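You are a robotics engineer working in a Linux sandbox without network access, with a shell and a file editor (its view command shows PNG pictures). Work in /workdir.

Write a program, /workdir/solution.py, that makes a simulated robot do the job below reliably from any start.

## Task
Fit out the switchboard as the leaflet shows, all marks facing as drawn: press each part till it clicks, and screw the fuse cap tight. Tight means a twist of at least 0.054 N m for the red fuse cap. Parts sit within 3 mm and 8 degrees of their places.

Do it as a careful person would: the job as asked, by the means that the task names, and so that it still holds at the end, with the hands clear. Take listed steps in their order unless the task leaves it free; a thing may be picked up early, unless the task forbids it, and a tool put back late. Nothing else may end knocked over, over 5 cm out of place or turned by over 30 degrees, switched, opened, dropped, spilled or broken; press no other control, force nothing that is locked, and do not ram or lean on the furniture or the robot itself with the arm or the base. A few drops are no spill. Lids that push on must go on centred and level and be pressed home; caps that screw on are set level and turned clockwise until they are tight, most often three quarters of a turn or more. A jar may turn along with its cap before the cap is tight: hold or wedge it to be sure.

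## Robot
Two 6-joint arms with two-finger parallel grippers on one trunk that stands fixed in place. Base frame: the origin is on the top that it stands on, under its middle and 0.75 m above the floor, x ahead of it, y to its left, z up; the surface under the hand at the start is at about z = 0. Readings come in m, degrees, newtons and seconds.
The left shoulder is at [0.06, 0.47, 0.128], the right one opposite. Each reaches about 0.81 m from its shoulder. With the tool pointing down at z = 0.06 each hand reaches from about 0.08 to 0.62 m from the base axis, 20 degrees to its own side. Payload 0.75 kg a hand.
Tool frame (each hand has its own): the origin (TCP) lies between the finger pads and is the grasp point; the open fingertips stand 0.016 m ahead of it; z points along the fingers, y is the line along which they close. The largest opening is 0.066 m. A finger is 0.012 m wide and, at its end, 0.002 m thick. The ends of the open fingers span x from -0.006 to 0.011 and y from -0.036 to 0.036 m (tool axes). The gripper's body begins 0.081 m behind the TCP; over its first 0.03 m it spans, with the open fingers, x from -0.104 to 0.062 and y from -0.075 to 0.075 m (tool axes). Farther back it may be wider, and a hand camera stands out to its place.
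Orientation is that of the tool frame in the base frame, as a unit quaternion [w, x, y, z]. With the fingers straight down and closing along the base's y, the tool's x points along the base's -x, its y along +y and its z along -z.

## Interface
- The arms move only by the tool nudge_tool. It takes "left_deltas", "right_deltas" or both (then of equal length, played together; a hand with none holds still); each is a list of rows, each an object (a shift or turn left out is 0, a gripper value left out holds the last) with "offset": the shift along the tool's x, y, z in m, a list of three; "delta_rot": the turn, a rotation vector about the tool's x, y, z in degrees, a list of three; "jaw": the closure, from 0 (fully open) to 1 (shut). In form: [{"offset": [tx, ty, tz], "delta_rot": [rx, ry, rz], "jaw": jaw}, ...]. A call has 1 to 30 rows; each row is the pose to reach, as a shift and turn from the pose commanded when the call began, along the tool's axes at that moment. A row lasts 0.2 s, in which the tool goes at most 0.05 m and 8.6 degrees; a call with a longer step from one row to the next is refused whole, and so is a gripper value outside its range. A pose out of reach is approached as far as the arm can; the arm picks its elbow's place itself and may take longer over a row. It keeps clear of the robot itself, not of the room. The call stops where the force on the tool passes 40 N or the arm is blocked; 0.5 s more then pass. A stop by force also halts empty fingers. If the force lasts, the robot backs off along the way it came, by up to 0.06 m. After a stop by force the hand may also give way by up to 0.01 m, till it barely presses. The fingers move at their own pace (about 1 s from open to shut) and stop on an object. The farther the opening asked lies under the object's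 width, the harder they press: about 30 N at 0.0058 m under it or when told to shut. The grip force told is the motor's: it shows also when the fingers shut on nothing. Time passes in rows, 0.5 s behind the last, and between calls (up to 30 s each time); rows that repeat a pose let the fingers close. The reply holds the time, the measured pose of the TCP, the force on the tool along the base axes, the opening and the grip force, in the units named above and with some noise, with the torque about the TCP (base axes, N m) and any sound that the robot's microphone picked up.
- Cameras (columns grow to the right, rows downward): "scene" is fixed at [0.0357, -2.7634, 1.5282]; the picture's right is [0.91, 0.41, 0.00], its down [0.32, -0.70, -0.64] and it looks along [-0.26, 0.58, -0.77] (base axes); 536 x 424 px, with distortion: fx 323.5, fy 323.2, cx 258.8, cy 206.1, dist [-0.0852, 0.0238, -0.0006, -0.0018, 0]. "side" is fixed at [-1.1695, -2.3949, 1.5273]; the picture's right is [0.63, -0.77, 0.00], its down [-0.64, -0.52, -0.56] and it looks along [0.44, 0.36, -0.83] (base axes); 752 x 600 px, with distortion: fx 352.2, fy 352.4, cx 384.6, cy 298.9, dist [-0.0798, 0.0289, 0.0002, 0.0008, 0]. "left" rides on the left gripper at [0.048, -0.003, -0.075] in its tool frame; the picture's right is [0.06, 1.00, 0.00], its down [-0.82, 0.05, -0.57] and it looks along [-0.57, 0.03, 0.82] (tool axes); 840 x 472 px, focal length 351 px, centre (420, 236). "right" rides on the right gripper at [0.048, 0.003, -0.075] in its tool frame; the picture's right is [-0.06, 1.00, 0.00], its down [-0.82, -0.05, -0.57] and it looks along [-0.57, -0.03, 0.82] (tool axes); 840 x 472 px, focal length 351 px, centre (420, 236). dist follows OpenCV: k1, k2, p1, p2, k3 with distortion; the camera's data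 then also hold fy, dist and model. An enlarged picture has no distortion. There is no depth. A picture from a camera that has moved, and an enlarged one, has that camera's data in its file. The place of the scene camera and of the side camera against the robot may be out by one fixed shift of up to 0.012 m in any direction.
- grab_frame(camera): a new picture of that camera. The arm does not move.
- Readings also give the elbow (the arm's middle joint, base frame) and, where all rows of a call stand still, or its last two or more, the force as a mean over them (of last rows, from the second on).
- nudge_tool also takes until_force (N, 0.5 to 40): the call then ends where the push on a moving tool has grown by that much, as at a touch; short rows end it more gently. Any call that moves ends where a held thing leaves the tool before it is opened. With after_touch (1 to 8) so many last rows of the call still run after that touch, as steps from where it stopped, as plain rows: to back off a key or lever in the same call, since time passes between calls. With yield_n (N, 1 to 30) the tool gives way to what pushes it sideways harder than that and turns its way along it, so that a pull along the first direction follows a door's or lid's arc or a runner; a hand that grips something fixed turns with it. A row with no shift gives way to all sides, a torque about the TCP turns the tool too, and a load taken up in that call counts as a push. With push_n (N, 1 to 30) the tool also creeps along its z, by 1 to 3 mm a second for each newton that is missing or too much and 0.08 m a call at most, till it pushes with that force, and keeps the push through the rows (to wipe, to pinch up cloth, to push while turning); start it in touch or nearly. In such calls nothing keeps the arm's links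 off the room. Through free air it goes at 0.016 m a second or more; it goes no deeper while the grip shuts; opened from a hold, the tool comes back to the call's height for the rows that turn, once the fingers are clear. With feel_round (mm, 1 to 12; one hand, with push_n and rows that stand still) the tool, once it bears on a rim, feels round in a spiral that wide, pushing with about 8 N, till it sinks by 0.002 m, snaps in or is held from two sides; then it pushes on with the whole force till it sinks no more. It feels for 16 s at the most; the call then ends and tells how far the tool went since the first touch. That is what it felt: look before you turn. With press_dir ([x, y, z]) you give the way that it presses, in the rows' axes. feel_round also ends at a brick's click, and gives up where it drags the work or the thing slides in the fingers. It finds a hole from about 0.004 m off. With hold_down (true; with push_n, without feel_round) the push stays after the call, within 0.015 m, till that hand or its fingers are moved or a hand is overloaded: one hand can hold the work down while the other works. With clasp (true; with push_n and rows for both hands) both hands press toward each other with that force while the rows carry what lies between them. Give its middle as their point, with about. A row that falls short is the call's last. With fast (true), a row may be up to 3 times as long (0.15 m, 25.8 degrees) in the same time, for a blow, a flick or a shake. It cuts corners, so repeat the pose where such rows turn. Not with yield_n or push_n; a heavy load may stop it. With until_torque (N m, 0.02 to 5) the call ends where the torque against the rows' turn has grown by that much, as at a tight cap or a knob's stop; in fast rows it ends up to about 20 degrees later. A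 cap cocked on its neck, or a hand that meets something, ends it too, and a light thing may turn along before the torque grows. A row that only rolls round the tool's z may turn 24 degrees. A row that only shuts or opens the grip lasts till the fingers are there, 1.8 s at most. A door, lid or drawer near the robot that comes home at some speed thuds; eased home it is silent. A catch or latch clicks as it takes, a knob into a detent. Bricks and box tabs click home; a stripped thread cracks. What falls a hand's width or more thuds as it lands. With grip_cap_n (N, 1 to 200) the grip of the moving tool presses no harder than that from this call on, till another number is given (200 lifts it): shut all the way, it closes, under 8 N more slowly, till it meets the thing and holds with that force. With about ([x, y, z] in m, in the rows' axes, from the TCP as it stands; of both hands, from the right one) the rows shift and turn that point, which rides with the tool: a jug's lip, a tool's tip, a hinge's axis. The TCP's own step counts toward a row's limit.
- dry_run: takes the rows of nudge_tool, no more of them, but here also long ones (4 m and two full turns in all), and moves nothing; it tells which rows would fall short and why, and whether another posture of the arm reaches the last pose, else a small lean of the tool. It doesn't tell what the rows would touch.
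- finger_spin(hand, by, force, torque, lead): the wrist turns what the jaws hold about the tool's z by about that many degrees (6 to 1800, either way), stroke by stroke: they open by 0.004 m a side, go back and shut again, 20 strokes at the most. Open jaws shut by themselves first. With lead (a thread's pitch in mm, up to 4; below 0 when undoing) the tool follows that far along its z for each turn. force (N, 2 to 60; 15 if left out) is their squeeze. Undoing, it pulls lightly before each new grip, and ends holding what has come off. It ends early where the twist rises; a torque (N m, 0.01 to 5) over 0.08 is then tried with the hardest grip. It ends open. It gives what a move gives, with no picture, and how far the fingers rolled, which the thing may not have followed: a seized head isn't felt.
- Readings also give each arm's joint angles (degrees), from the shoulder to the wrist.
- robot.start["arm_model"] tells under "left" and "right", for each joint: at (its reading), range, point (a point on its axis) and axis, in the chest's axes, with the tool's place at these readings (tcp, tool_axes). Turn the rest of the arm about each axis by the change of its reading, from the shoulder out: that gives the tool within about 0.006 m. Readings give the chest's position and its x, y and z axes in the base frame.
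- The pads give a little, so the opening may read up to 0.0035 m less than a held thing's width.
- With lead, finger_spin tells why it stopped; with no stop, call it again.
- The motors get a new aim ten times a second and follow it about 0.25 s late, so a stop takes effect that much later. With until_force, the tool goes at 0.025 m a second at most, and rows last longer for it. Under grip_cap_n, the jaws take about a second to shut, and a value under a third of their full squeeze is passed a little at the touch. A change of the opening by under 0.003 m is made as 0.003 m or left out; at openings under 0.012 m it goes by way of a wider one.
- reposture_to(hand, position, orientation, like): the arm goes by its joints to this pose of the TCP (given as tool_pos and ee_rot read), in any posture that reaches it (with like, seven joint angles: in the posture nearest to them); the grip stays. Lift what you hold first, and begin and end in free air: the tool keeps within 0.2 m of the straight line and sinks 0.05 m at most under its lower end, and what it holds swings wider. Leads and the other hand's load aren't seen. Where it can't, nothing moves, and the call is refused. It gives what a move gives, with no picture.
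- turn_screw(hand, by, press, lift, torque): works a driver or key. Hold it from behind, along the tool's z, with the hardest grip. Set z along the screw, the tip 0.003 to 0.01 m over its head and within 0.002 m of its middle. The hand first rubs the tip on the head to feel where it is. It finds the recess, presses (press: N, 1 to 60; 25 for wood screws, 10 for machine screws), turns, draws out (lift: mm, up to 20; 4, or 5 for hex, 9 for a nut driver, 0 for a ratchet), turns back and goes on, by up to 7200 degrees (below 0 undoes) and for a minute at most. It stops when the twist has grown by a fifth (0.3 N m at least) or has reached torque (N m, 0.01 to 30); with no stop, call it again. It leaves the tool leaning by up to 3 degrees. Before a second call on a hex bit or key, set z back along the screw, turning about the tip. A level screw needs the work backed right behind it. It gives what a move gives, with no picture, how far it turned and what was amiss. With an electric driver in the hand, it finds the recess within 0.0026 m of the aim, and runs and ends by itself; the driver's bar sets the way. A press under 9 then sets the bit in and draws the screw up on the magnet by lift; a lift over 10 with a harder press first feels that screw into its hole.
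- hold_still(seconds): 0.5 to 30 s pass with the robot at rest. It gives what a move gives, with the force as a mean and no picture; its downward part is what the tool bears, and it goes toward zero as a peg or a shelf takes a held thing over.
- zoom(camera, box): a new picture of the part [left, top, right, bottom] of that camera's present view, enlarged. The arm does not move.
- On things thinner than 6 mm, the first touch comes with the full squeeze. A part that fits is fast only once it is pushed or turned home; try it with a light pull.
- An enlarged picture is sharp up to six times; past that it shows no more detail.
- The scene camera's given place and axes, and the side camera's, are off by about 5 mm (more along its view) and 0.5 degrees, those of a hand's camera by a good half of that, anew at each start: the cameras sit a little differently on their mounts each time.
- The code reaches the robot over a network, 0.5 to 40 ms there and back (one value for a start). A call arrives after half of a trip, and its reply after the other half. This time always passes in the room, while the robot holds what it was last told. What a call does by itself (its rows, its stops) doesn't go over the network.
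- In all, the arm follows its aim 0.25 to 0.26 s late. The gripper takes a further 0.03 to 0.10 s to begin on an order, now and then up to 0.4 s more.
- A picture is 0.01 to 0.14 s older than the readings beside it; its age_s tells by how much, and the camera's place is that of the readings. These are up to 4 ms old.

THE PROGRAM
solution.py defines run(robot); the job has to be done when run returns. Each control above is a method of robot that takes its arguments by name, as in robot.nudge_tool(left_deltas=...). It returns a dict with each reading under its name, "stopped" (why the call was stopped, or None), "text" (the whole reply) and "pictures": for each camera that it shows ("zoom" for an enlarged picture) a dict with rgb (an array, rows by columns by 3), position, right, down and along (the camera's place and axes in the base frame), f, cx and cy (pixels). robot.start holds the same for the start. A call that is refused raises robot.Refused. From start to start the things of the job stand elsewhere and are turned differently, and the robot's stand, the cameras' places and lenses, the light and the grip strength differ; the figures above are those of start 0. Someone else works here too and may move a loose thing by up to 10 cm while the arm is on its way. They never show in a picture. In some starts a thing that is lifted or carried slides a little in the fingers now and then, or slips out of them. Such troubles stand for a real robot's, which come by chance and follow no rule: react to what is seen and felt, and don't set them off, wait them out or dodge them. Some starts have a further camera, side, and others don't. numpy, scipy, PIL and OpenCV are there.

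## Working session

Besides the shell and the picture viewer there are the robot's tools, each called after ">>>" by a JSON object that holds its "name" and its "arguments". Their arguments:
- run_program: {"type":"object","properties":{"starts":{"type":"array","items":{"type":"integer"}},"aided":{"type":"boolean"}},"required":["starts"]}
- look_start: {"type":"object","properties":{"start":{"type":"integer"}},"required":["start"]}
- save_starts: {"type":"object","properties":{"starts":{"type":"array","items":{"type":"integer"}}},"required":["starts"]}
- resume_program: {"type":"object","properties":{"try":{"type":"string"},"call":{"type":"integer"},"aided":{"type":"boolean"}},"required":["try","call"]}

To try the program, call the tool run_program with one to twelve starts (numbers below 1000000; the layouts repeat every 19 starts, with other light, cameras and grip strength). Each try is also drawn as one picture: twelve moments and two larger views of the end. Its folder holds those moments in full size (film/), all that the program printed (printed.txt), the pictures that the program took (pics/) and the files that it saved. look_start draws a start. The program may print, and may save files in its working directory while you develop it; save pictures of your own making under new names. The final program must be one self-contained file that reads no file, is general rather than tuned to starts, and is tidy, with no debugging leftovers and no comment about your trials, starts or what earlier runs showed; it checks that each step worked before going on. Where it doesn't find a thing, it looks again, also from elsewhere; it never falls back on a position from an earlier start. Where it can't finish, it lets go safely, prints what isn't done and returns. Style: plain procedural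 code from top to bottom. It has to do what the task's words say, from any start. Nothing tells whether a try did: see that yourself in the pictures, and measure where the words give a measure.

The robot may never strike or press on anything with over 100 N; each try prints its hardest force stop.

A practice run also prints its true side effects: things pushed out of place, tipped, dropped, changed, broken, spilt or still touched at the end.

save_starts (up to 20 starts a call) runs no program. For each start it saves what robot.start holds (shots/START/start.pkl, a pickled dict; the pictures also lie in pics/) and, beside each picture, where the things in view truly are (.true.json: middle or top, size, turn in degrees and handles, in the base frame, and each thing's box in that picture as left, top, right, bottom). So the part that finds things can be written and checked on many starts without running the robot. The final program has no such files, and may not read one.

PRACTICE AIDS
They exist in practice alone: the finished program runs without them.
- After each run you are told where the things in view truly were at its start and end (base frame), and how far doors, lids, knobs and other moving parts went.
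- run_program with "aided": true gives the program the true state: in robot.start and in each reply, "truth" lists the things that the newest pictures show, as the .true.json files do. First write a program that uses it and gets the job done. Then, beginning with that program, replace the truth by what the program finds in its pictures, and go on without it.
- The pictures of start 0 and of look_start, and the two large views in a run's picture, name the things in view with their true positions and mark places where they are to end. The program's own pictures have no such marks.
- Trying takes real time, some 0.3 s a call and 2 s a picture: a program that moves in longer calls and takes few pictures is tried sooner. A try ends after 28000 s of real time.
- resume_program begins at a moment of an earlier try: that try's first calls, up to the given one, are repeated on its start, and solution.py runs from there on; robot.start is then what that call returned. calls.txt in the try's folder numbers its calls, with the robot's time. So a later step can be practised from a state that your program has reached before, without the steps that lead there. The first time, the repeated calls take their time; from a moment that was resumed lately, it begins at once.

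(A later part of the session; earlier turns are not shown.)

```bash
cd /workdir && ls && cat mk.sh && wc -l src/*
```

```text
dev
lsthings.py
mk.sh
pics
runs
shots
solution.py
src
src_020
src_022
src_024
src_024b
src_026
src_old
start0
tile.py
v
#!/bin/bash
# mk.sh dev [extra files]  -> logging build;  mk.sh final -> clean build
cd /workdir
if [ "$1" = final ]; then cat src/[1-8]*.py | grep -vE '^\s*(note|note_seen|checkpoint|log_reply)\(' > solution.py
else shift; cat src/[1-8]*.py dev/log.py "$@" > solution.py; fi
python3 -m pyflakes solution.py 2>/dev/null; python3 -c "import ast;ast.parse(open('solution.py').read())"; wc -l solution.py
   76 src/1_geometry.py
  108 src/2_shapes.py
  174 src/3_arms.py
  201 src/4_vision.py
  244 src/5_motion.py
  447 src/6_finding.py
  141 src/7_handling.py
  498 src/8_job.py
 1889 total
```

```bash
cd /workdir && cat src/8*
```

```text
# ---------------------------------------------------------------- taking and setting down

def gap_to(arm, T):
    return difference(tool_pose(arm), T)[:3]


def review(part, view, slack):
    """Measures a loose part anew. Tells how far its outline lies from where it was thought to, or None."""
    seen = view and (locate_cover([view], part) if part.name == "cover" else recognise(view, middle_of(part), 12, part))
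    note_seen("review", middle_of(part), view, seen)
    if not convincing(seen, slack + 0.05):
        return None
    steps = difference(seen.pose @ GRIPS[family_of(part)].turns, part.pose)
    vars(part).update(vars(seen))
    return length(steps * [1, 1, 1, 0.4, 0.4, 0.4]).min()


def approach(part, goal, slack):
    """Brings a hand before a part and makes sure that it still lies there. Gives the move, or None.

    From there the camera may see the part too flat or half hidden; then it is measured from above."""
    distance, span = (260, None) if part.name == "cover" else (160, 90)
    trusted = False
    for look in range(6):
        move = plan_move(part, goal)
        note("plan", part.name, *([move.arm.name, move.width, move.opening, move.final] if move else ["NONE"]))
        if not move:
            job.failures.append(shift(*middle_of(part)))
            return None
        if not travel(move.arm, joints_for(move.arm, part.pose @ move.grasp @ shift(z=-STANDOFF)), OPEN):
            job.failures.append(part.pose @ move.grasp)
            return None
        if trusted:
            return move
        change = review(part, photograph(move.arm, middle_of(part), span), slack)
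        if change is not None and length(difference(part.pose, move.origin)) < 3:
            return move
        if change is None and review(part, look_at(middle_of(part), distance, span), slack) is None:
            break
        trusted = change is None or change < 3 + look or look == 4
    search_near(part, slack)
    return None


def pick_up(part, move, slack):
    """Grips a part and lifts it. Where the fingers meet something or miss it, looks over the spot anew."""
    arm, T = move.arm, part.pose @ move.grasp
    move_straight(arm, T @ shift(z=-25), width=move.opening)
    move_straight(arm, T, 50)
    settle(arm, T, 1.0)
    note("at grasp", gap_to(arm, T), arm.force)
    if length(gap_to(arm, T)) < 4:
        set_jaws(arm, 0)
        note("gripped", arm.width, job.last[arm.name + "_finger_force"])
    if not -4.5 < arm.width - move.width < 3:
        note("   !! grasp failed")
        job.failures.append(T)
        set_jaws(arm, move.opening)
        move_straight(arm, T @ shift(z=-STANDOFF))
        search_near(part, slack)
        return False
    job.supports, part.in_stand = job.supports + support_of(part), False
    arm.held, arm.grip, arm.in_hand = part, arm.width, inverse(tool_pose(arm)) @ part.pose
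    arm.in_hand[1, 3] = inverse(move.grasp)[1, 3]
    move_straight(arm, shift(z=STANDOFF) @ tool_pose(arm))
    return True


def fit_held(arm, views):
    """The likeliest seat of the held part in the fingers, how far that is from the last one, and the edges found."""
    shape = KINDS[arm.held.name].shape
    scale = scale_at(views[0], GRIP_POINT[:3, 3])
    reaches = (12, 6, 3) if arm.held.name == "cover" else [r * scale for r in (2, 1, 0.5, 0.3)]
    slips = [(x, 0, 0) for x in (-6, -3, 0, 3, 6)] + [(0, z, 0) for z in (-4, -2, 2, 4, 6, 9)] \
        + [(0, 0, turn) for turn in (-30, -20, -10, 10, 20, 30)]
    fits = []
    for x, z, turn in slips:
        guess = GRIP_POINT @ shift(x, 0, z) @ rot(Y, turn) @ inverse(GRIP_POINT) @ arm.in_hand
        T = fit(views, shape, guess, reaches, (4, 1.5, 0.3, 2, 10, 3))[0]
        evidence, share = np.mean([edge_evidence(view, shape, T) for view in views], 0)
        slip = abs(difference(T @ inverse(arm.in_hand) @ GRIP_POINT, GRIP_POINT)) @ [1.2, 1.2, 0.5, 0.3, 0.2, 0.3]
        fits.append((evidence - slip, T, slip, share))
    return max(fits, key=lambda f: f[0])[1:]


def measure_held(arm):
    """Fits the part in the fingers; if it seems to have slid, also before another background. Tells if it was found."""
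    views, shape = [], KINDS[arm.held.name].shape
    for look in range(2):
        if look:
            move_straight(arm, shift(z=8) @ tool_pose(arm) @ shift(y=14))
        middle = apply(tool_pose(arm) @ arm.in_hand, shape.middle[None])[0]
        views.append(photograph(arm, middle, None if arm.held.name == "cover" else 75))
        views[-1].pose = arm.mount
        T, slip, share = fit_held(arm, views)
        note("in hand", difference(T, arm.in_hand), share, slip, view=views[-1], shape=shape, T=T)
        if share > 0.45 and slip < 3:
            break
    if share > 0.35:
        arm.in_hand = T
    return share > 0.35


def workable(arm, T):
    return np.isfinite(working_cost(arm, T[None], round(arm.width), obstacles(), [4])[0][0])


def let_go(arm, opening):
    T = tool_pose(arm)
    arm.held.pose, arm.held = T @ arm.in_hand, None
    set_jaws(arm, opening)
    move_straight(arm, T @ shift(z=-STANDOFF))


def set_down(move, place):
    """Lays the held part down at a pose, or as near to it as the part's seat in the fingers allows."""
    arm, part = move.arm, move.arm.held
    there = travel(arm, joints_for(arm, shift(z=30) @ place @ move.grasp))
    if not holds(arm):
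        return
    measure_held(arm)
    T = place @ inverse(arm.in_hand)
    if not there or not workable(arm, T):
        corners = apply(tool_pose(arm) @ arm.in_hand, KINDS[part.name].shape.corners)
        T = shift(z=-distance_to(obstacles(), corners, far=150.0)) @ tool_pose(arm)
    move_straight(arm, T, 50)
    settle(arm, T, 1.2)
    note("set down", gap_to(arm, T), arm.force, arm.width)
    if holds(arm):
        let_go(arm, move.width + PLAY)


def bore_is_filled():
    """From above, the empty bore of the fuse holder is black, and a link in it is bright from one side or another."""
    mouth = (job.case @ LINK_SEAT)[:3, 3]
    for lean in (0, 0.3, -0.3):
        view = look_at(mouth, 160, 60, np.array([lean, 0, -1]))
        note("bore", view and sample(view.image, pixels_of(view, mouth[None])).mean(), view=view)
        if view and sample(view.image, pixels_of(view, mouth[None])).mean() > 65:
            return True
    return False


def look_for_dropped(arm, slack):
    """Where a part has slipped out of the fingers, looks for it under the hand. A link may have dropped home."""
    part = arm.held
    if part:
        note("   !! dropped", part.name, tool_pose(arm)[:3, 3])
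        arm.held, part.pose = None, tool_pose(arm) @ arm.in_hand
        move_straight(arm, shift(z=30) @ tool_pose(arm))
        if part.name == "fuse link" and bore_is_filled():
            mark_fitted(part, LINK_SEAT)
        else:
            search_near(part, slack)


# ---------------------------------------------------------------- fitting parts

def locate_case(arm):
    """Follows the case, which has some play between its cleats."""
    view = photograph(arm)
    v, u, _ = render(view, KINDS[arm.held.name].shape, tool_pose(arm) @ arm.in_hand)
    view.free[v, u] = 0
    view.free = cv2.erode(view.free, np.ones((7, 7)))
    T, share, _ = max((fit([view], job.built, job.case, reaches, (3, 3, 0.3, 0.1, 0.1, 1))
                       for reaches in ((6, 3, 2), (24, 12, 6, 3, 2))), key=lambda f: f[1])
    note("case", difference(T, CASE), share, view=view, shape=job.built, T=T)
    if share > 0.3:
        job.case = shift(*T[:2, 3], CASE_TOP) @ rot(Z, difference(T, CASE)[5])
        for part in job.parts:
            if part.seat is not None:
                part.pose = job.case @ part.seat


def press(arm, force, seconds, **options):
    """Pushes straight down. A firm push is aimed the way the soft joints give, so that it doesn't drift sideways."""
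    T, way = tool_pose(arm), -UP
    if force > 10:
        rates = tool_pose(arm, arm.q + np.eye(6) / 10)[:, :3, 3] - T[:3, 3]
        way = unit(rates.T @ (GIVE * (rates @ way)))
        way = unit(np.r_[way[:2] * min(1, 0.4 / length(way[:2])), -0.92])
    stay(arm, round(5 * seconds), push_n=force, press_dir=(way @ T[:3, :3]).tolist(), **options)


def lower_in(move, high, low, aim, blocked):
    """Lines the held part up over its seat and lowers it, feeling for the way where it lands on a rim.

    The numbers are heights over the seat: to measure at, to line up at, to aim at, and that of the rim.
    Gives the pose of the tool with the part seated, or None."""
    arm, clicks = move.arm, job.clicks
    for attempt in range(4):
        if not travel(arm, joints_for(arm, shift(z=high) @ job.case @ move.seat @ inverse(arm.in_hand))) \
                or not measure_held(arm):
            return None
        locate_case(arm)
        T = job.case @ move.seat @ inverse(arm.in_hand)
        if not workable(arm, shift(z=low) @ T):
            return None
        move_straight(arm, shift(z=low) @ T, 45)
        settle(arm, shift(z=low) @ T, 0.6)
        note("hover", gap_to(arm, shift(z=low) @ T), arm.force, arm.q)
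        if holds(arm) and length(gap_to(arm, shift(z=low) @ T)) < 3:
            move_straight(arm, shift(z=aim) @ T, 25)
            note("down", gap_to(arm, T), arm.force)
            if holds(arm) and gap_to(arm, T)[2] > blocked:
                press(arm, 8, 1, feel_round=3)
                note("   !! felt", gap_to(arm, T), arm.force)
        if not holds(arm):
            return None
        if gap_to(arm, T)[2] < blocked or job.clicks > clicks:
            return T
        move_straight(arm, shift(z=high) @ T)
    return None


def mark_fitted(part, seat):
    part.seat, part.pose = seat, job.case @ seat
    job.built = make_shape(job.built.solids + [prism(s.outline, s.z0, s.z1, s.paint, seat @ s.pose, s.fillet, s.smooth)
                                               for s in KINDS[part.name].shape.solids if s.level > 0], 4)
    return True


def press_with_tips(move, part, top, spread):
    """Presses a part that was let go home with the ends of the fingers. Tells whether it sits."""
    arm, clicks, height = move.arm, job.clicks, np.inf
    tips = move.grasp.copy()
    tips[:3, 3] = top * UP
    T = job.case @ move.seat @ tips @ shift(-3, 0, -16.5)
    for attempt in range(3):
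        if not travel(arm, joints_for(arm, shift(z=22) @ T), spread):
            break
        settle(arm, shift(z=22) @ T, 1.0)
        move_straight(arm, shift(z=3) @ T, 25)
        note("tips", gap_to(arm, T), arm.force)
        if gap_to(arm, T)[2] > 7.5:
            press(arm, 6, 1, feel_round=2)
        if gap_to(arm, T)[2] < 7.5:
            press(arm, 28, 3)
        height = gap_to(arm, T)[2]
        note("pressed", gap_to(arm, T), arm.force, job.clicks - clicks)
        move_straight(arm, shift(z=35) @ T)
        if job.clicks > clicks:
            return mark_fitted(part, move.seat)
    return abs(height) < 2.5 and mark_fitted(part, move.seat)


def fit_module(move):
    """Sets a module in and presses it till it clicks: in the grip first, then with the ends of the fingers."""
    arm, part, clicks = move.arm, move.arm.held, job.clicks
    T = lower_in(move, 42, 21.5, 6, 14)
    if T is None:
        return False
    for force in (19, 27):
        if job.clicks <= clicks:
            press(arm, force, 2.4)
            note("pushed", force, gap_to(arm, T), arm.force, job.clicks - clicks)
    let_go(arm, move.width + 8)
    return mark_fitted(part, move.seat) if job.clicks > clicks else press_with_tips(move, part, 12, 39)


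def fit_knob(move):
    """A firm push would turn the knob in the grip: it is let go on its shaft, and pressed if it points right."""
    arm, part, clicks = move.arm, move.arm.held, job.clicks
    if lower_in(move, 32, 12, 0, 5) is None:
        return False
    let_go(arm, move.width + 8)
    if job.clicks > clicks:
        return mark_fitted(part, move.seat)
    seat = job.case @ move.seat
    view = photograph(arm, seat[:3, 3] + 10 * UP, 70)
    seen, share, _ = max((fit([view], KINDS["knob"].shape, seat @ shift(z=z) @ rot(Z, turn), (12, 6, 3),
                              (0.5, 0.5, 3, 3, 3, 10)) for z in (1, 5) for turn in (-10, 0, 10)), key=lambda f: f[1])
    note("knob set", difference(seen, seat), share, view=view, shape=KINDS["knob"].shape, T=seen)
    if share > 0.5 and abs(difference(seen, seat)[5]) > 4.5:
        part.pose = seen
        return False
    return press_with_tips(move, part, 16, 14)


def shove_cover(side):
    """Pushes one end of the cover up to the modules with the fingertips; if its other end rides on them, it drops."""
    arm = job.arms[side < 0]
    T = job.case @ shift(0, 115 * side, 2.5) @ rot(Z, 90 * side) @ DOWN @ shift(-9.3, 0, -16.5)
    if travel(arm, joints_for(arm, T @ shift(-28, 0, -35)), 10):
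        move_straight(arm, T @ shift(x=-28))
        settle(arm, T @ shift(x=-28), 1.0)
        move_straight(arm, T, 25)
        note("   !! shoved", side, gap_to(arm, T), arm.force)
        move_straight(arm, T @ shift(-12, 0, -40))


def seat_cover(move, part):
    """Presses home the cover that lies round the modules; if one end rides on them, it is shoved off first."""
    move.seat = shift(z=-COVER_DROP) @ move.seat
    if press_with_tips(move, part, 8, 8):
        return True
    shove_cover(-1)
    shove_cover(1)
    return press_with_tips(move, part, 8, 8)


def fit_cover(move):
    """The fingers have no room down between the modules, so the cover drops its last bit."""
    part = move.arm.held
    if lower_in(move, 18, 6.5, -2, 0.5) is None:
        return False
    let_go(move.arm, move.width + 6)
    return seat_cover(move, part)


def has_sunk_in(part):
    """Whether a part is the cover and has got in between the modules, where it can't be gripped."""
    steps = difference(part.pose @ GRIPS["cover"].turns, job.case)
    return part.name == "cover" and (abs(steps) < [4, 25, 11, 8, 8, 4]).all(1).any()


def pressing_move(seat):
    """The hand, and the turn of it, that press on the middle of the case most easily."""
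    moves = [Record(arm=arm, grasp=rot(Z, turn) @ DOWN, seat=seat) for arm in job.arms for turn in (-90, 90)]
    return min(moves, key=lambda move: strain(move.arm, job.case @ seat @ move.grasp))


def fit_link(move):
    """Lowers the link to its full depth, lets go, and looks whether it stands in the bore."""
    arm, part = move.arm, move.arm.held
    T = lower_in(move, 36, 19, 1, 5.5)
    if T is None:
        return False
    press(arm, 5, 2)
    note("pushed", gap_to(arm, T), arm.force)
    if not holds(arm) or gap_to(arm, T)[2] > 3 or length(gap_to(arm, T)[:2]) > 4:
        move_straight(arm, shift(z=36) @ T)
        return False
    let_go(arm, move.width + 8)
    if bore_is_filled():
        return mark_fitted(part, move.seat)
    search_near(part, 0)
    return False


def fit_cap(move):
    """Sets the cap on its neck and turns it, stroke by stroke, till it withstands a twist well over that asked."""
    arm, part = move.arm, move.arm.held
    T = lower_in(move, 38, 23, -1, 2.5)
    if T is None:
        return False
    press(arm, 5, 1.6)
    note("pushed", gap_to(arm, T), arm.force)
    start, roll = tool_pose(arm), arm.q[5]
    axis = shift(*(start @ arm.in_hand)[:2, 3])

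    def rolling(end):
        return joints_for(arm, axis @ rot(Z, roll - np.linspace(arm.q[5], end, 30)) @ inverse(axis) @ start)

    for stroke in range(8):
        if arm.q[5] > 120:
            path = rolling(-150)
            set_jaws(arm, 32)
            follow(arm, path)
            settle(arm, tool_pose(arm, path[-1]))
            set_jaws(arm, 0)
        follow(arm, rolling(145), until_torque=0.15)
        note("turned", arm.q[5], job.stop[:20], arm.moment * 100, arm.force, arm.width, tool_pose(arm)[2, 3])
        if "torque" in job.stop or arm.moment[2] > 0.15:
            follow(arm, rolling(arm.q[5] + 20))
            note("twist", arm.q[5], arm.moment * 100, arm.force, arm.width)
            if arm.moment[2] > 0.13 and holds(arm):
                let_go(arm, 32)
                return mark_fitted(part, shift(z=-2.5) @ move.seat)
        if not holds(arm):
            break
    move_straight(arm, shift(z=38) @ T)
    return False


# ---------------------------------------------------------------- the job

COVER_DROP = 10.0
LINK_SEAT = shift(-ROW_X, SLOT_Y[1], 19)
FITTINGS = {"narrow": fit_module, "wide": fit_module, "cover": fit_cover, "link": fit_link, "cap": fit_cap,
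            "knob": fit_knob}
FAR_ROW = ["white switch"] * 6 + ["regulator"]
NEAR_ROW = ["lamp", "fuse holder", "blank", "bell push", "charging port", "red switch", "outlet"]
STEPS = [(name, shift(ROW_X, y)) for name, y in zip(FAR_ROW, SLOT_Y)] \
    + [(name, shift(-ROW_X, y)) for name, y in zip(NEAR_ROW, SLOT_Y)] \
    + [("cover", shift(z=COVER_DROP)), ("fuse link", LINK_SEAT),
       ("fuse cap", shift(-ROW_X, SLOT_Y[1], 15)), ("knob", shift(ROW_X, SLOT_Y[6], 12))]


def take_stock():
    """Searches the bench, at least twice over, until there is a part for every step."""
    wanted = [KINDS[name].family for name, _ in STEPS]
    for sweep in range(4):
        search_bench(0.07 * sweep)
        found = [family_of(part) for part in job.parts]
        checkpoint("sweep %d: %d parts" % (sweep, len(found)))
        if sweep and all(found.count(family) >= wanted.count(family) for family in wanted):
            return


def candidates(name):
    """The loose parts that get a name when all are shared out among the steps that remain."""
    names = [other for other, _ in job.steps if KINDS[other].family == KINDS[name].family]
    parts = [part for part in loose_parts() if name in part.doubts]
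    doubts = np.reshape([part.doubts[other] for part in parts for other in names], (-1, len(names)))
    return [parts[i] for i, k in zip(*linear_sum_assignment(doubts)) if names[k] == name]


def choose(name):
    """The loose part that is likeliest to be the named one and easiest to take, or None."""
    def cost(part):
        failures = sum(length(T[:3, 3] - middle_of(part)) < 25 for T in job.failures)
        on_case = middle_of(part)[2] > CASE_TOP - 8
        return part.doubts[name] + 10 * failures - 100 * on_case \
            + 0.01 * angle_between(part.pose[:3, 2], UP) - 0.001 * part.pose[1, 3]

    return min(candidates(name), key=cost, default=None)


def could_be(part, name, slack):
    return part is not None and part.doubts[name] < 40 + 600 * slack


def find(name, slack):
    """Chooses a part, searching the bench anew while none looks like the named one."""
    for sweep in range(3):
        if could_be(choose(name), name, slack):
            break
        if sweep:
            forget(loose_parts())
        note("   !! searching bench for", name)
        search_bench(slack + 0.07 * (sweep + 1))
        if not choose(name) and name != "cover":
            search_case(name, (job.case @ job.steps[0][1])[:3, 3], slack + 0.07 * sweep)
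    return choose(name) if could_be(choose(name), name, slack + 0.1) else None


def make_room(part, slack):
    """Sets aside the nearest neighbour of a part that can't be reached."""
    for other in parts_near(middle_of(part), 80)[1:]:
        move = other.name not in ("cover", "fuse link") and approach(other, rest_poses(other)[0], slack)
        if move and pick_up(other, move, slack):
            set_down(move, move.target)
            look_for_dropped(move.arm, slack)
            return
    search_near(part, slack)


def install(name, seat):
    """Finds a part, turns it over as need be, and fits it. Tells whether it sits."""
    checkpoint("==== " + name)
    for attempt in range(20):
        slack = 0.01 * attempt
        part = find(name, slack)
        if not part:
            return False
        if has_sunk_in(part):
            if seat_cover(pressing_move(seat), part):
                return True
            search_near(part, slack)
            continue
        move = approach(part, job.case @ seat, slack)
        if not move:
            if choose(name) is part and not plan_move(part, job.case @ seat):
                make_room(part, slack)
            continue
        if all(other is not part for other in candidates(name)) or not could_be(part, name, slack):
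            continue
        if not pick_up(part, move, slack):
            continue
        move.seat = inverse(job.case) @ move.target
        if move.final and holds(move.arm) and FITTINGS[family_of(part)](move):
            return True
        if holds(move.arm):
            job.failures += [move.origin @ move.grasp] * bool(move.final)
            set_down(move, move.origin if move.final else move.target)
        look_for_dropped(move.arm, slack)
        if part.seat is not None:
            return True
    return False


def run(robot):
    job.robot, job.steps, job.case, job.built = robot, list(STEPS), CASE, CASE_SHAPE
    job.parts, job.failures, job.clicks, job.searches = [], [], 0, 0
    job.arms = [make_arm("left", 1), make_arm("right", -1)]
    job.supports = [box((-230, 230), (-600, 420), (0, 36))]  # stands in for the parts until they are found
    if all(calibrate(arm) for arm in job.arms):
        job.supports = []
        take_stock()
        while job.steps and install(*job.steps[0]):
            del job.steps[0]
    for arm in job.arms:
        travel(arm, HOME, OPEN)
    left = ", ".join(name for name, _ in job.steps)
    print("Not done: " + left if left else "All parts are fitted and the fuse cap is tight.")
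```

```bash
cd /workdir && cat src/1* src/2* src/3*
```

```text
"""Fits out the switchboard: modules, cover, fuse link, fuse cap and knob.

Lengths are in mm and angles in degrees. Poses are 4 x 4 matrices in the job frame: its origin
is on the table under the middle of the case, x points away from the robot, y to its left, z up.
Each arm is calibrated against the case, and every part is measured in the hand cameras.
"""
from types import SimpleNamespace as Record

import cv2
import numpy as np
from scipy.optimize import least_squares, linear_sum_assignment
from scipy.spatial.transform import Rotation

X, Y, Z = 0, 1, 2
UP = np.array([0.0, 0.0, 1.0])
job = Record()


# ---------------------------------------------------------------- geometry

def rot(axis, angle):
    """Turn about a coordinate axis; angle may be an array."""
    a = np.radians(angle)
    i, j = (axis + 1) % 3, (axis + 2) % 3
    T = np.tile(np.eye(4), np.shape(a) + (1, 1))
    T[..., i, i] = T[..., j, j] = np.cos(a)
    T[..., j, i] = np.sin(a)
    T[..., i, j] = -np.sin(a)
    return T


def shift(x=0.0, y=0.0, z=0.0):
    p = np.stack(np.broadcast_arrays(x, y, z), -1)
    T = np.tile(np.eye(4), p.shape[:-1] + (1, 1))
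    T[..., :3, 3] = p
    return T


def inverse(T):
    return np.linalg.inv(T)


def apply(T, points):
    return points @ np.swapaxes(T[..., :3, :3], -1, -2) + T[..., None, :3, 3]


def unit(v):
    return v / (length(v)[..., None] + 1e-12)


def length(v):
    return np.linalg.norm(v, axis=-1)


def angle_between(a, b):
    return np.degrees(np.arccos(np.clip((unit(a) * unit(b)).sum(-1), -1, 1)))


def moved(T, step):
    """T shifted by step[:3] and turned about its own origin by the rotation vector step[3:]."""
    T = T.copy()
    T[:3, :3] = Rotation.from_rotvec(np.radians(step[3:])).as_matrix() @ T[:3, :3]
    T[:3, 3] += step[:3]
    return T


def difference(A, B):
    """The step that leads from B to A."""
    turn = Rotation.from_matrix(A[..., :3, :3] @ np.swapaxes(B[..., :3, :3], -1, -2))
    return np.concatenate([A[..., :3, 3] - B[..., :3, 3], np.degrees(turn.as_rotvec())], -1)


def grid(*ranges):
    return [g.ravel() for g in np.meshgrid(*ranges, indexing="ij")]


# ---------------------------------------------------------------- shapes of the things

PAINTS = {  # a stretch in (log R/G, log G/B), its width, and the range of brightness
    "white": ((-0.04, -0.04), (0.1, 0.17), 0.05, 95, 255), "grey": ((-0.04, -0.04), (0.1, 0.17), 0.05, 70, 205),
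    "dark": ((-0.03, -0.04), (0.1, 0.18), 0.06, 0, 110), "black": ((-0.03, -0.04), (0.1, 0.2), 0.06, 0, 75),
    "table": ((-0.07, -0.05), (0.04, 0.09), 0.04, 70, 160), "wood": ((0.12, 0.26), (0.23, 0.42), 0.04, 30, 230),
    "brass": ((0.13, 0.55), (0.27, 0.92), 0.08, 0, 255), "gold": ((0.0, 0.06), (0.1, 0.4), 0.04, 100, 255),
    "orange": ((0.48, 0.33), (0.86, 1.3), 0.11, 0, 255), "red": ((0.45, 0.02), (1.15, 0.32), 0.14, 0, 255),
    "metal": ((-0.04, -0.04), (0.2, 0.35), 0.06, 40, 255), "bore": ((0.0, 0.0), (0.35, 0.9), 0.12, 0, 110),
    "slot": ((0.1, 0.05), (0.5, 0.5), 0.07, 0, 125),
    "green": ((-0.25, 0.25), (-0.7, 0.45), 0.1, 0, 255), "blue": ((-0.06, -0.25), (-0.5, -0.6), 0.08, 0, 255)}
GLOSSY = ("orange", "red", "green", "blue")


def prism(outline, z0, z1, paint, pose=np.eye(4), fillet=0.0, smooth=False):
    return Record(outline=np.array(outline, float), z0=z0, z1=z1, paint=paint, pose=pose,
                  fillet=fillet, smooth=smooth)


def block(sx, sy, z0, z1, paint, at=(0, 0), **options):
    corners = np.array([[-1, -1], [1, -1], [1, 1], [-1, 1]])
    return prism(corners * [sx / 2, sy / 2] + at, z0, z1, paint, **options)


def disc(diameter, z0, z1, paint, at=(0, 0), **options):
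    a = np.arange(20) * np.pi / 10
    return prism(np.c_[np.cos(a), np.sin(a)] * diameter / 2 + at, z0, z1, paint, smooth=True, **options)


def make_shape(solids, spacing=1.5):
    """Bounding planes of convex solids, and points along their edges with the normals on both sides."""
    rows = []
    for s in solids:
        V = np.c_[s.outline, np.zeros(len(s.outline))]
        N = unit(np.cross(np.roll(V, -1, 0) - V, UP))
        R, low, high = s.pose[:3, :3], s.z0 * UP, s.z1 * UP
        normals = np.vstack([N, UP, -UP]) @ R.T
        s.hull = np.c_[normals, np.r_[(N * V).sum(1), s.z1, -s.z0] + normals @ s.pose[:3, 3]]
        s.corners = apply(s.pose, np.vstack([V + low, V + high]))
        s.level = s.corners[:, 2].max()
        for i, (a, b) in enumerate(zip(V, np.roll(V, -1, 0))):
            edges = [(a + high, b + high, N[i], UP, False)]
            if s.z1 - s.z0 > 0.6:
                edges += [(a + low, b + low, N[i], -UP, False), (a + low, a + high, N[i - 1], N[i], s.smooth)]
            for p, q, n1, n2, smooth in edges:
                count = max(1, round(length(q - p) / spacing))
                for point in apply(s.pose, p + np.outer(np.arange(count) + 0.5, q - p) / count):
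                    rows.append(np.r_[point, R @ unit(q - p), R @ n1, R @ n2, smooth, 0 if smooth else s.fillet])
    rows, corners = np.array(rows), np.vstack([s.corners for s in solids])
    return Record(points=rows[:, :3], along=rows[:, 3:6], normal1=rows[:, 6:9], normal2=rows[:, 9:12],
                  smooth=rows[:, 12] > 0, fillet=rows[:, 13], solids=solids, corners=corners,
                  middle=(corners.min(0) + corners.max(0)) / 2)


CASE_TOP, BOARD_TOP = 56.0, 12.0
CASE = shift(z=CASE_TOP)
SLOT_Y = [79.1 - 22.6 * i for i in range(6)] + [-67.8]
ROW_X = 39.0
CASE_SHAPE = make_shape(
    [block(160, 236, -0.5, 0, "grey")]
    + [block(36.6, 19.6 if y > -60 else 42.2, 0, 0.1, "slot", (x, y)) for x in (-ROW_X, ROW_X) for y in SLOT_Y]
    + [disc(8, 0, 0.3, "white", (0, y)) for y in (-106, 106)], spacing=5)


def housing(width, paint):
    """A module: face slab above z = 0, body and foot below; its mark is toward +x."""
    return [block(45, width, 0, 12, paint, fillet=0.5), block(36, width - 2.6, -16, 0, "dark", fillet=0.4),
            block(33, width - 5.6, -18, -16, "dark", fillet=0.3)]


def rocker(paint, mark):
    tilt = shift(z=14.2) @ rot(Y, -4)
    return [block(35, 17, -3.5, 0, paint, pose=tilt, fillet=0.9), block(4, 11, 0, 0.2, mark, (12, 0), pose=tilt)]


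def make_kind(family, solids, marked=True):
    """A part that is not marked may sit any way round that its outline allows."""
    return Record(family=family, shape=make_shape(solids, 6 if family == "cover" else 1.5), marked=marked)


NARROW, WIDE = 21.6, 44.2
KINDS = {
    "white switch": make_kind("narrow", housing(NARROW, "white") + rocker("white", "red")),
    "red switch": make_kind("narrow", housing(NARROW, "white") + rocker("red", "white")),
    "lamp": make_kind("narrow", housing(NARROW, "white") + [block(26, 13, 12, 13.5, "orange", fillet=0.7)], False),
    "bell push": make_kind("narrow", housing(NARROW, "white") + [block(35, 17, 12, 14, "green", fillet=0.9)], False),
    "blank": make_kind("narrow", housing(NARROW, "grey"), False),
    "charging port": make_kind("narrow", housing(NARROW, "blue")
                               + [block(5, 13, 12, 12.2, "dark", (x, 0)) for x in (-9, 9)], False),
    "fuse holder": make_kind("narrow", housing(NARROW, "black")
                             + [disc(12.4, 12, 19, "brass"), disc(8, 19, 19.1, "bore")], False),
    "outlet": make_kind("wide", housing(WIDE, "white") + [
        disc(d, 12, 12.2, "dark", at) for d, at in ((8.4, (11.4, 0)), (6, (-9.7, 9.5)), (6, (-9.7, -9.5)))]),
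    "regulator": make_kind("wide", housing(WIDE, "white") + [disc(6, 12, 21, "grey", fillet=1)] + [
        disc(2.2 + 0.6 * i, 12, 12.2, "blue", 18.5 * rot(Z, 120 - 60 * i)[:2, 0]) for i in range(5)]),
    "knob": make_kind("knob", [disc(28, 0, 16, "blue", fillet=0.8), block(11, 3.2, 16, 16.2, "white", (7, 0)),
                               disc(6.5, -0.1, 0, "black")]),
    "fuse cap": make_kind("cap", [disc(19.5, 0, 24, "red", fillet=0.6)], False),
    "fuse link": make_kind("link", [disc(6, -16, -10, "metal", fillet=0.2), disc(5.8, -10, 10, "white"),
                                    disc(6, 10, 16, "metal", fillet=0.2)], False),
    "link in its stand": make_kind("stand", [disc(17, -16, -4, "wood", fillet=0.4), disc(7.6, -4, -3.9, "black"),
                                             disc(5.8, -4, 10, "white"), disc(6, 10, 16, "metal", fillet=0.2)], False),
    "cover": make_kind("cover", [block(x, y, 0, 8, "gold", at, fillet=0.4) for x, y, at in (
        (32, 182, (0, 0)), (18, 182, (71, 0)), (18, 182, (-71, 0)),
        (160, 27, (0, 104.5)), (160, 27, (0, -104.5)))], False),
}


# ---------------------------------------------------------------- arms

UPPER_ARM, FOREARM, HAND, ELBOW_BEND = 305.94, 300.0, 199.6, 11.31
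FULL_REACH = UPPER_ARM + FOREARM - 0.01
JOINT_LOW = np.array([-125, -80, 25, -160, 14, -168])
JOINT_HIGH = np.array([125, 66, 165, 160, 116, 168])
FRICTION = np.array([0.2, 0.55, 0.45, 0.1, 0.15, 0.2])
GIVE = np.array([1.33, 0.22, 0.25, 5.5, 1.55, 5.5])  # degrees per N m
OPEN = 66.0
GRIP_POINT = shift(3, 0, 12)
DOWN = rot(Y, 180)


def camera_pose(picture):
    camera = np.eye(4)
    camera[:3] = np.c_[picture["right"], picture["down"], picture["along"], np.multiply(picture["position"], 1000)]
    return camera


def make_arm(name, side):
    picture = job.robot.start["pictures"][name]
    arm = Record(name=name, side=side, shoulder=np.array([60, 470 * side, 128.0]), sights=[], creeps=[], held=None,
                 focal=picture["f"], centre=np.array([picture["cx"], picture["cy"]]) - 0.5,
                 size=np.array(picture["rgb"].shape[1::-1]), balance=np.ones(3), command=None)
    read_arm(arm, job.robot.start)
    arm.nominal_mount = inverse(arm.reading) @ camera_pose(picture)
    set_calibration(arm, np.zeros(17))
    return arm


def set_calibration(arm, p):
    """Joint offsets, the place of the robot's base in the job frame, and the camera's seat."""
    arm.calibration, arm.offset = p, p[:6]
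    arm.base = moved(shift(-334, -35), np.r_[p[6:11], 0])
    arm.mount = moved(arm.nominal_mount, p[11:])


def links(arm, q):
    """Frames of upper arm, forearm, wrist and tool in the robot's base frame."""
    q = np.moveaxis(q, -1, 0)
    upper = shift(*arm.shoulder) @ rot(Z, q[0]) @ rot(Y, q[1] + ELBOW_BEND)
    fore = upper @ shift(z=UPPER_ARM) @ rot(Y, q[2] - ELBOW_BEND)
    wrist = fore @ shift(z=FOREARM) @ rot(Z, q[3]) @ rot(Y, q[4])
    return upper, fore, wrist, wrist @ rot(Z, q[5]) @ shift(z=HAND)


def solve_links(arm, T, reach=np.inf):
    """Joint angles, elbow up, for a tool pose in the robot's base frame; NaN where out of reach."""
    w = T[..., :3, 3] - HAND * T[..., :3, 2] - arm.shoulder
    d = np.minimum(length(w), reach)
    slope = np.degrees(np.arctan2(length(w[..., :2]), w[..., 2]))
    with np.errstate(invalid="ignore"):
        upper = slope - np.degrees(np.arccos((UPPER_ARM ** 2 + d * d - FOREARM ** 2) / (2 * UPPER_ARM * d)))
        fore = slope + np.degrees(np.arccos((FOREARM ** 2 + d * d - UPPER_ARM ** 2) / (2 * FOREARM * d)))
    heading = np.degrees(np.arctan2(w[..., 1], w[..., 0]))
    M = rot(Y, -fore) @ rot(Z, -heading) @ T
    wrist = np.degrees([np.arctan2(M[..., 1, 2], M[..., 0, 2]), np.arccos(np.clip(M[..., 2, 2], -1, 1)),
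                        np.arctan2(M[..., 2, 1], -M[..., 2, 0])])
    return np.stack([heading, upper - ELBOW_BEND, fore - upper + ELBOW_BEND, *wrist], -1)


def tool_pose(arm, q=None):
    return arm.base @ links(arm, (arm.q if q is None else q) + arm.offset)[3]


def joints_for(arm, T):
    return solve_links(arm, inverse(arm.base) @ T) - arm.offset


def in_range(q):
    return ((q > JOINT_LOW) & (q < JOINT_HIGH)).all(-1)


def sag(arm, q):
    """How far the soft joints give way under the arm's own weight."""
    upper, fore, wrist, tool = links(arm, q + arm.offset)
    hand = apply(tool, np.array([[-10.0, 0, -125]]))[..., 0, :]

    def lever(frame, axis, point):
        return (np.cross(point - frame[..., :3, 3], -UP * 0.00981 * 0.75) * axis).sum(-1)

    elbow, centre = fore[..., :3, 3], wrist[..., :3, 3]
    across = upper[..., :3, 1]
    torque = [0 * q[..., 0],
              lever(upper, across, hand) + lever(upper, across, 0.4 * elbow + 0.6 * centre)
              + 0.7 * lever(upper, across, elbow),
              lever(fore, across, hand) + 0.6 * lever(fore, across, centre),
              lever(wrist, fore[..., :3, 2], hand), lever(wrist, wrist[..., :3, 1], hand), 0 * q[..., 0]]
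    return np.stack(torque, -1) * [0, 0.15, 0.15, 0.8, 0.45, 0]


def read_arm(arm, reply):
    w, x, y, z = reply[arm.name + "_ee_rot"]
    arm.reading = shift(*np.multiply(reply[arm.name + "_tool_pos"], 1000))
    arm.reading[:3, :3] = Rotation.from_quat([x, y, z, w]).as_matrix()
    arm.q = solve_links(arm, arm.reading, FULL_REACH)
    arm.width = reply[arm.name + "_gripper_width"] * 1000
    arm.force, arm.moment = np.array(reply[arm.name + "_ft_force"]), np.array(reply[arm.name + "_moment"])
    arm.joints = list(reply[arm.name + "_joint angles"])


def act(control, **arguments):
    """Runs a control and takes in what it reports. Tells whether it ran to its end."""
    try:
        reply = getattr(job.robot, control)(**arguments)
    except job.robot.Refused as refusal:
        job.stop = str(refusal)
        note("   !! refused", job.stop)
        return False
    log_reply(control, arguments, reply)
    for arm in job.arms:
        read_arm(arm, reply)
    heard = str(reply.get("heard"))
    job.clicks += heard.count("snap") + heard.count("click") - heard.count("pop")
    job.stop = reply["stopped"] or ""
    return not job.stop


def anchor(arm):
    """Commands the present pose absolutely, which ends any push and gives the relative rows a known start."""
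    command = links(arm, arm.q - sag(arm, arm.q))[3]
    x, y, z, w = Rotation.from_matrix(command[:3, :3]).as_quat().tolist()
    done = act("reposture_to", hand=arm.name, position=(command[:3, 3] / 1000).tolist(), orientation=[w, x, y, z],
               like=arm.joints)
    arm.command = command if done else arm.reading


def nudge(arm, commands, width=None, **options):
    """Plays poses in the robot's base frame as rows. After a stop or a push, the pose commanded is unknown."""
    jaw = {} if width is None else {"jaw": float(np.clip(1 - width / OPEN, 0, 1))}
    rows = [{"offset": (d[:3] / 1000).tolist(), "delta_rot": d[3:].tolist(), **jaw}
            for d in difference(inverse(arm.command) @ np.array(commands), np.eye(4))]
    ran = act("nudge_tool", **{arm.name + "_deltas": rows}, **options)
    arm.command = commands[-1] if ran and "push_n" not in options else None
    return ran


def stay(arm, rows, width=None, **options):
    if arm.command is None:
        anchor(arm)
    nudge(arm, [arm.command] * rows, width, **options)


def set_jaws(arm, width):
    stay(arm, 1, width)


def send(arm, aims, width=None, **options):
    """Plays joint aims as rows. Tells whether all of them ran."""
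    if arm.command is None:
        anchor(arm)
    commands = [arm.command]
    for T in links(arm, aims)[3]:
        step = difference(T, commands[-1])
        count = int(max(length(step[:3]) / 49, length(step[3:]) / 8.4)) + 1
        commands += [moved(commands[-1], step * (k + 1) / count) for k in range(count)]
    return all(nudge(arm, commands[i:i + 30], width, **options) for i in range(1, len(commands), 30))


def follow(arm, path, speed=200.0, width=None, **options):
    """Runs along a dense path of joint angles, easing in and out, against sag and friction."""
    tools = links(arm, path)[3]
    steps = difference(tools[1:], tools[:-1])
    cost = np.maximum(length(steps[:, :3]) / (0.2 * speed), length(steps[:, 3:]) / 7.2)
    clock = np.r_[0, np.cumsum(np.maximum(cost, abs(np.diff(path, axis=0)).max(1) / 10) + 1e-9)]
    count = int(clock[-1]) + 3
    pace = np.minimum(1, np.minimum(np.arange(count) + 1, np.arange(count, 0, -1) - 0.4) / 2)
    ticks = np.r_[0, np.cumsum(pace)] / pace.sum() * clock[-1]
    q = np.column_stack([np.interp(ticks, clock, joint) for joint in path.T])
    drag = FRICTION * np.tanh(np.diff(q, axis=0) / 0.03)
    aims = q[1:] - sag(arm, q[1:])
    return send(arm, np.vstack([aims + drag, aims[-1] + drag[-1], aims[-1]]), width, **options)
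```

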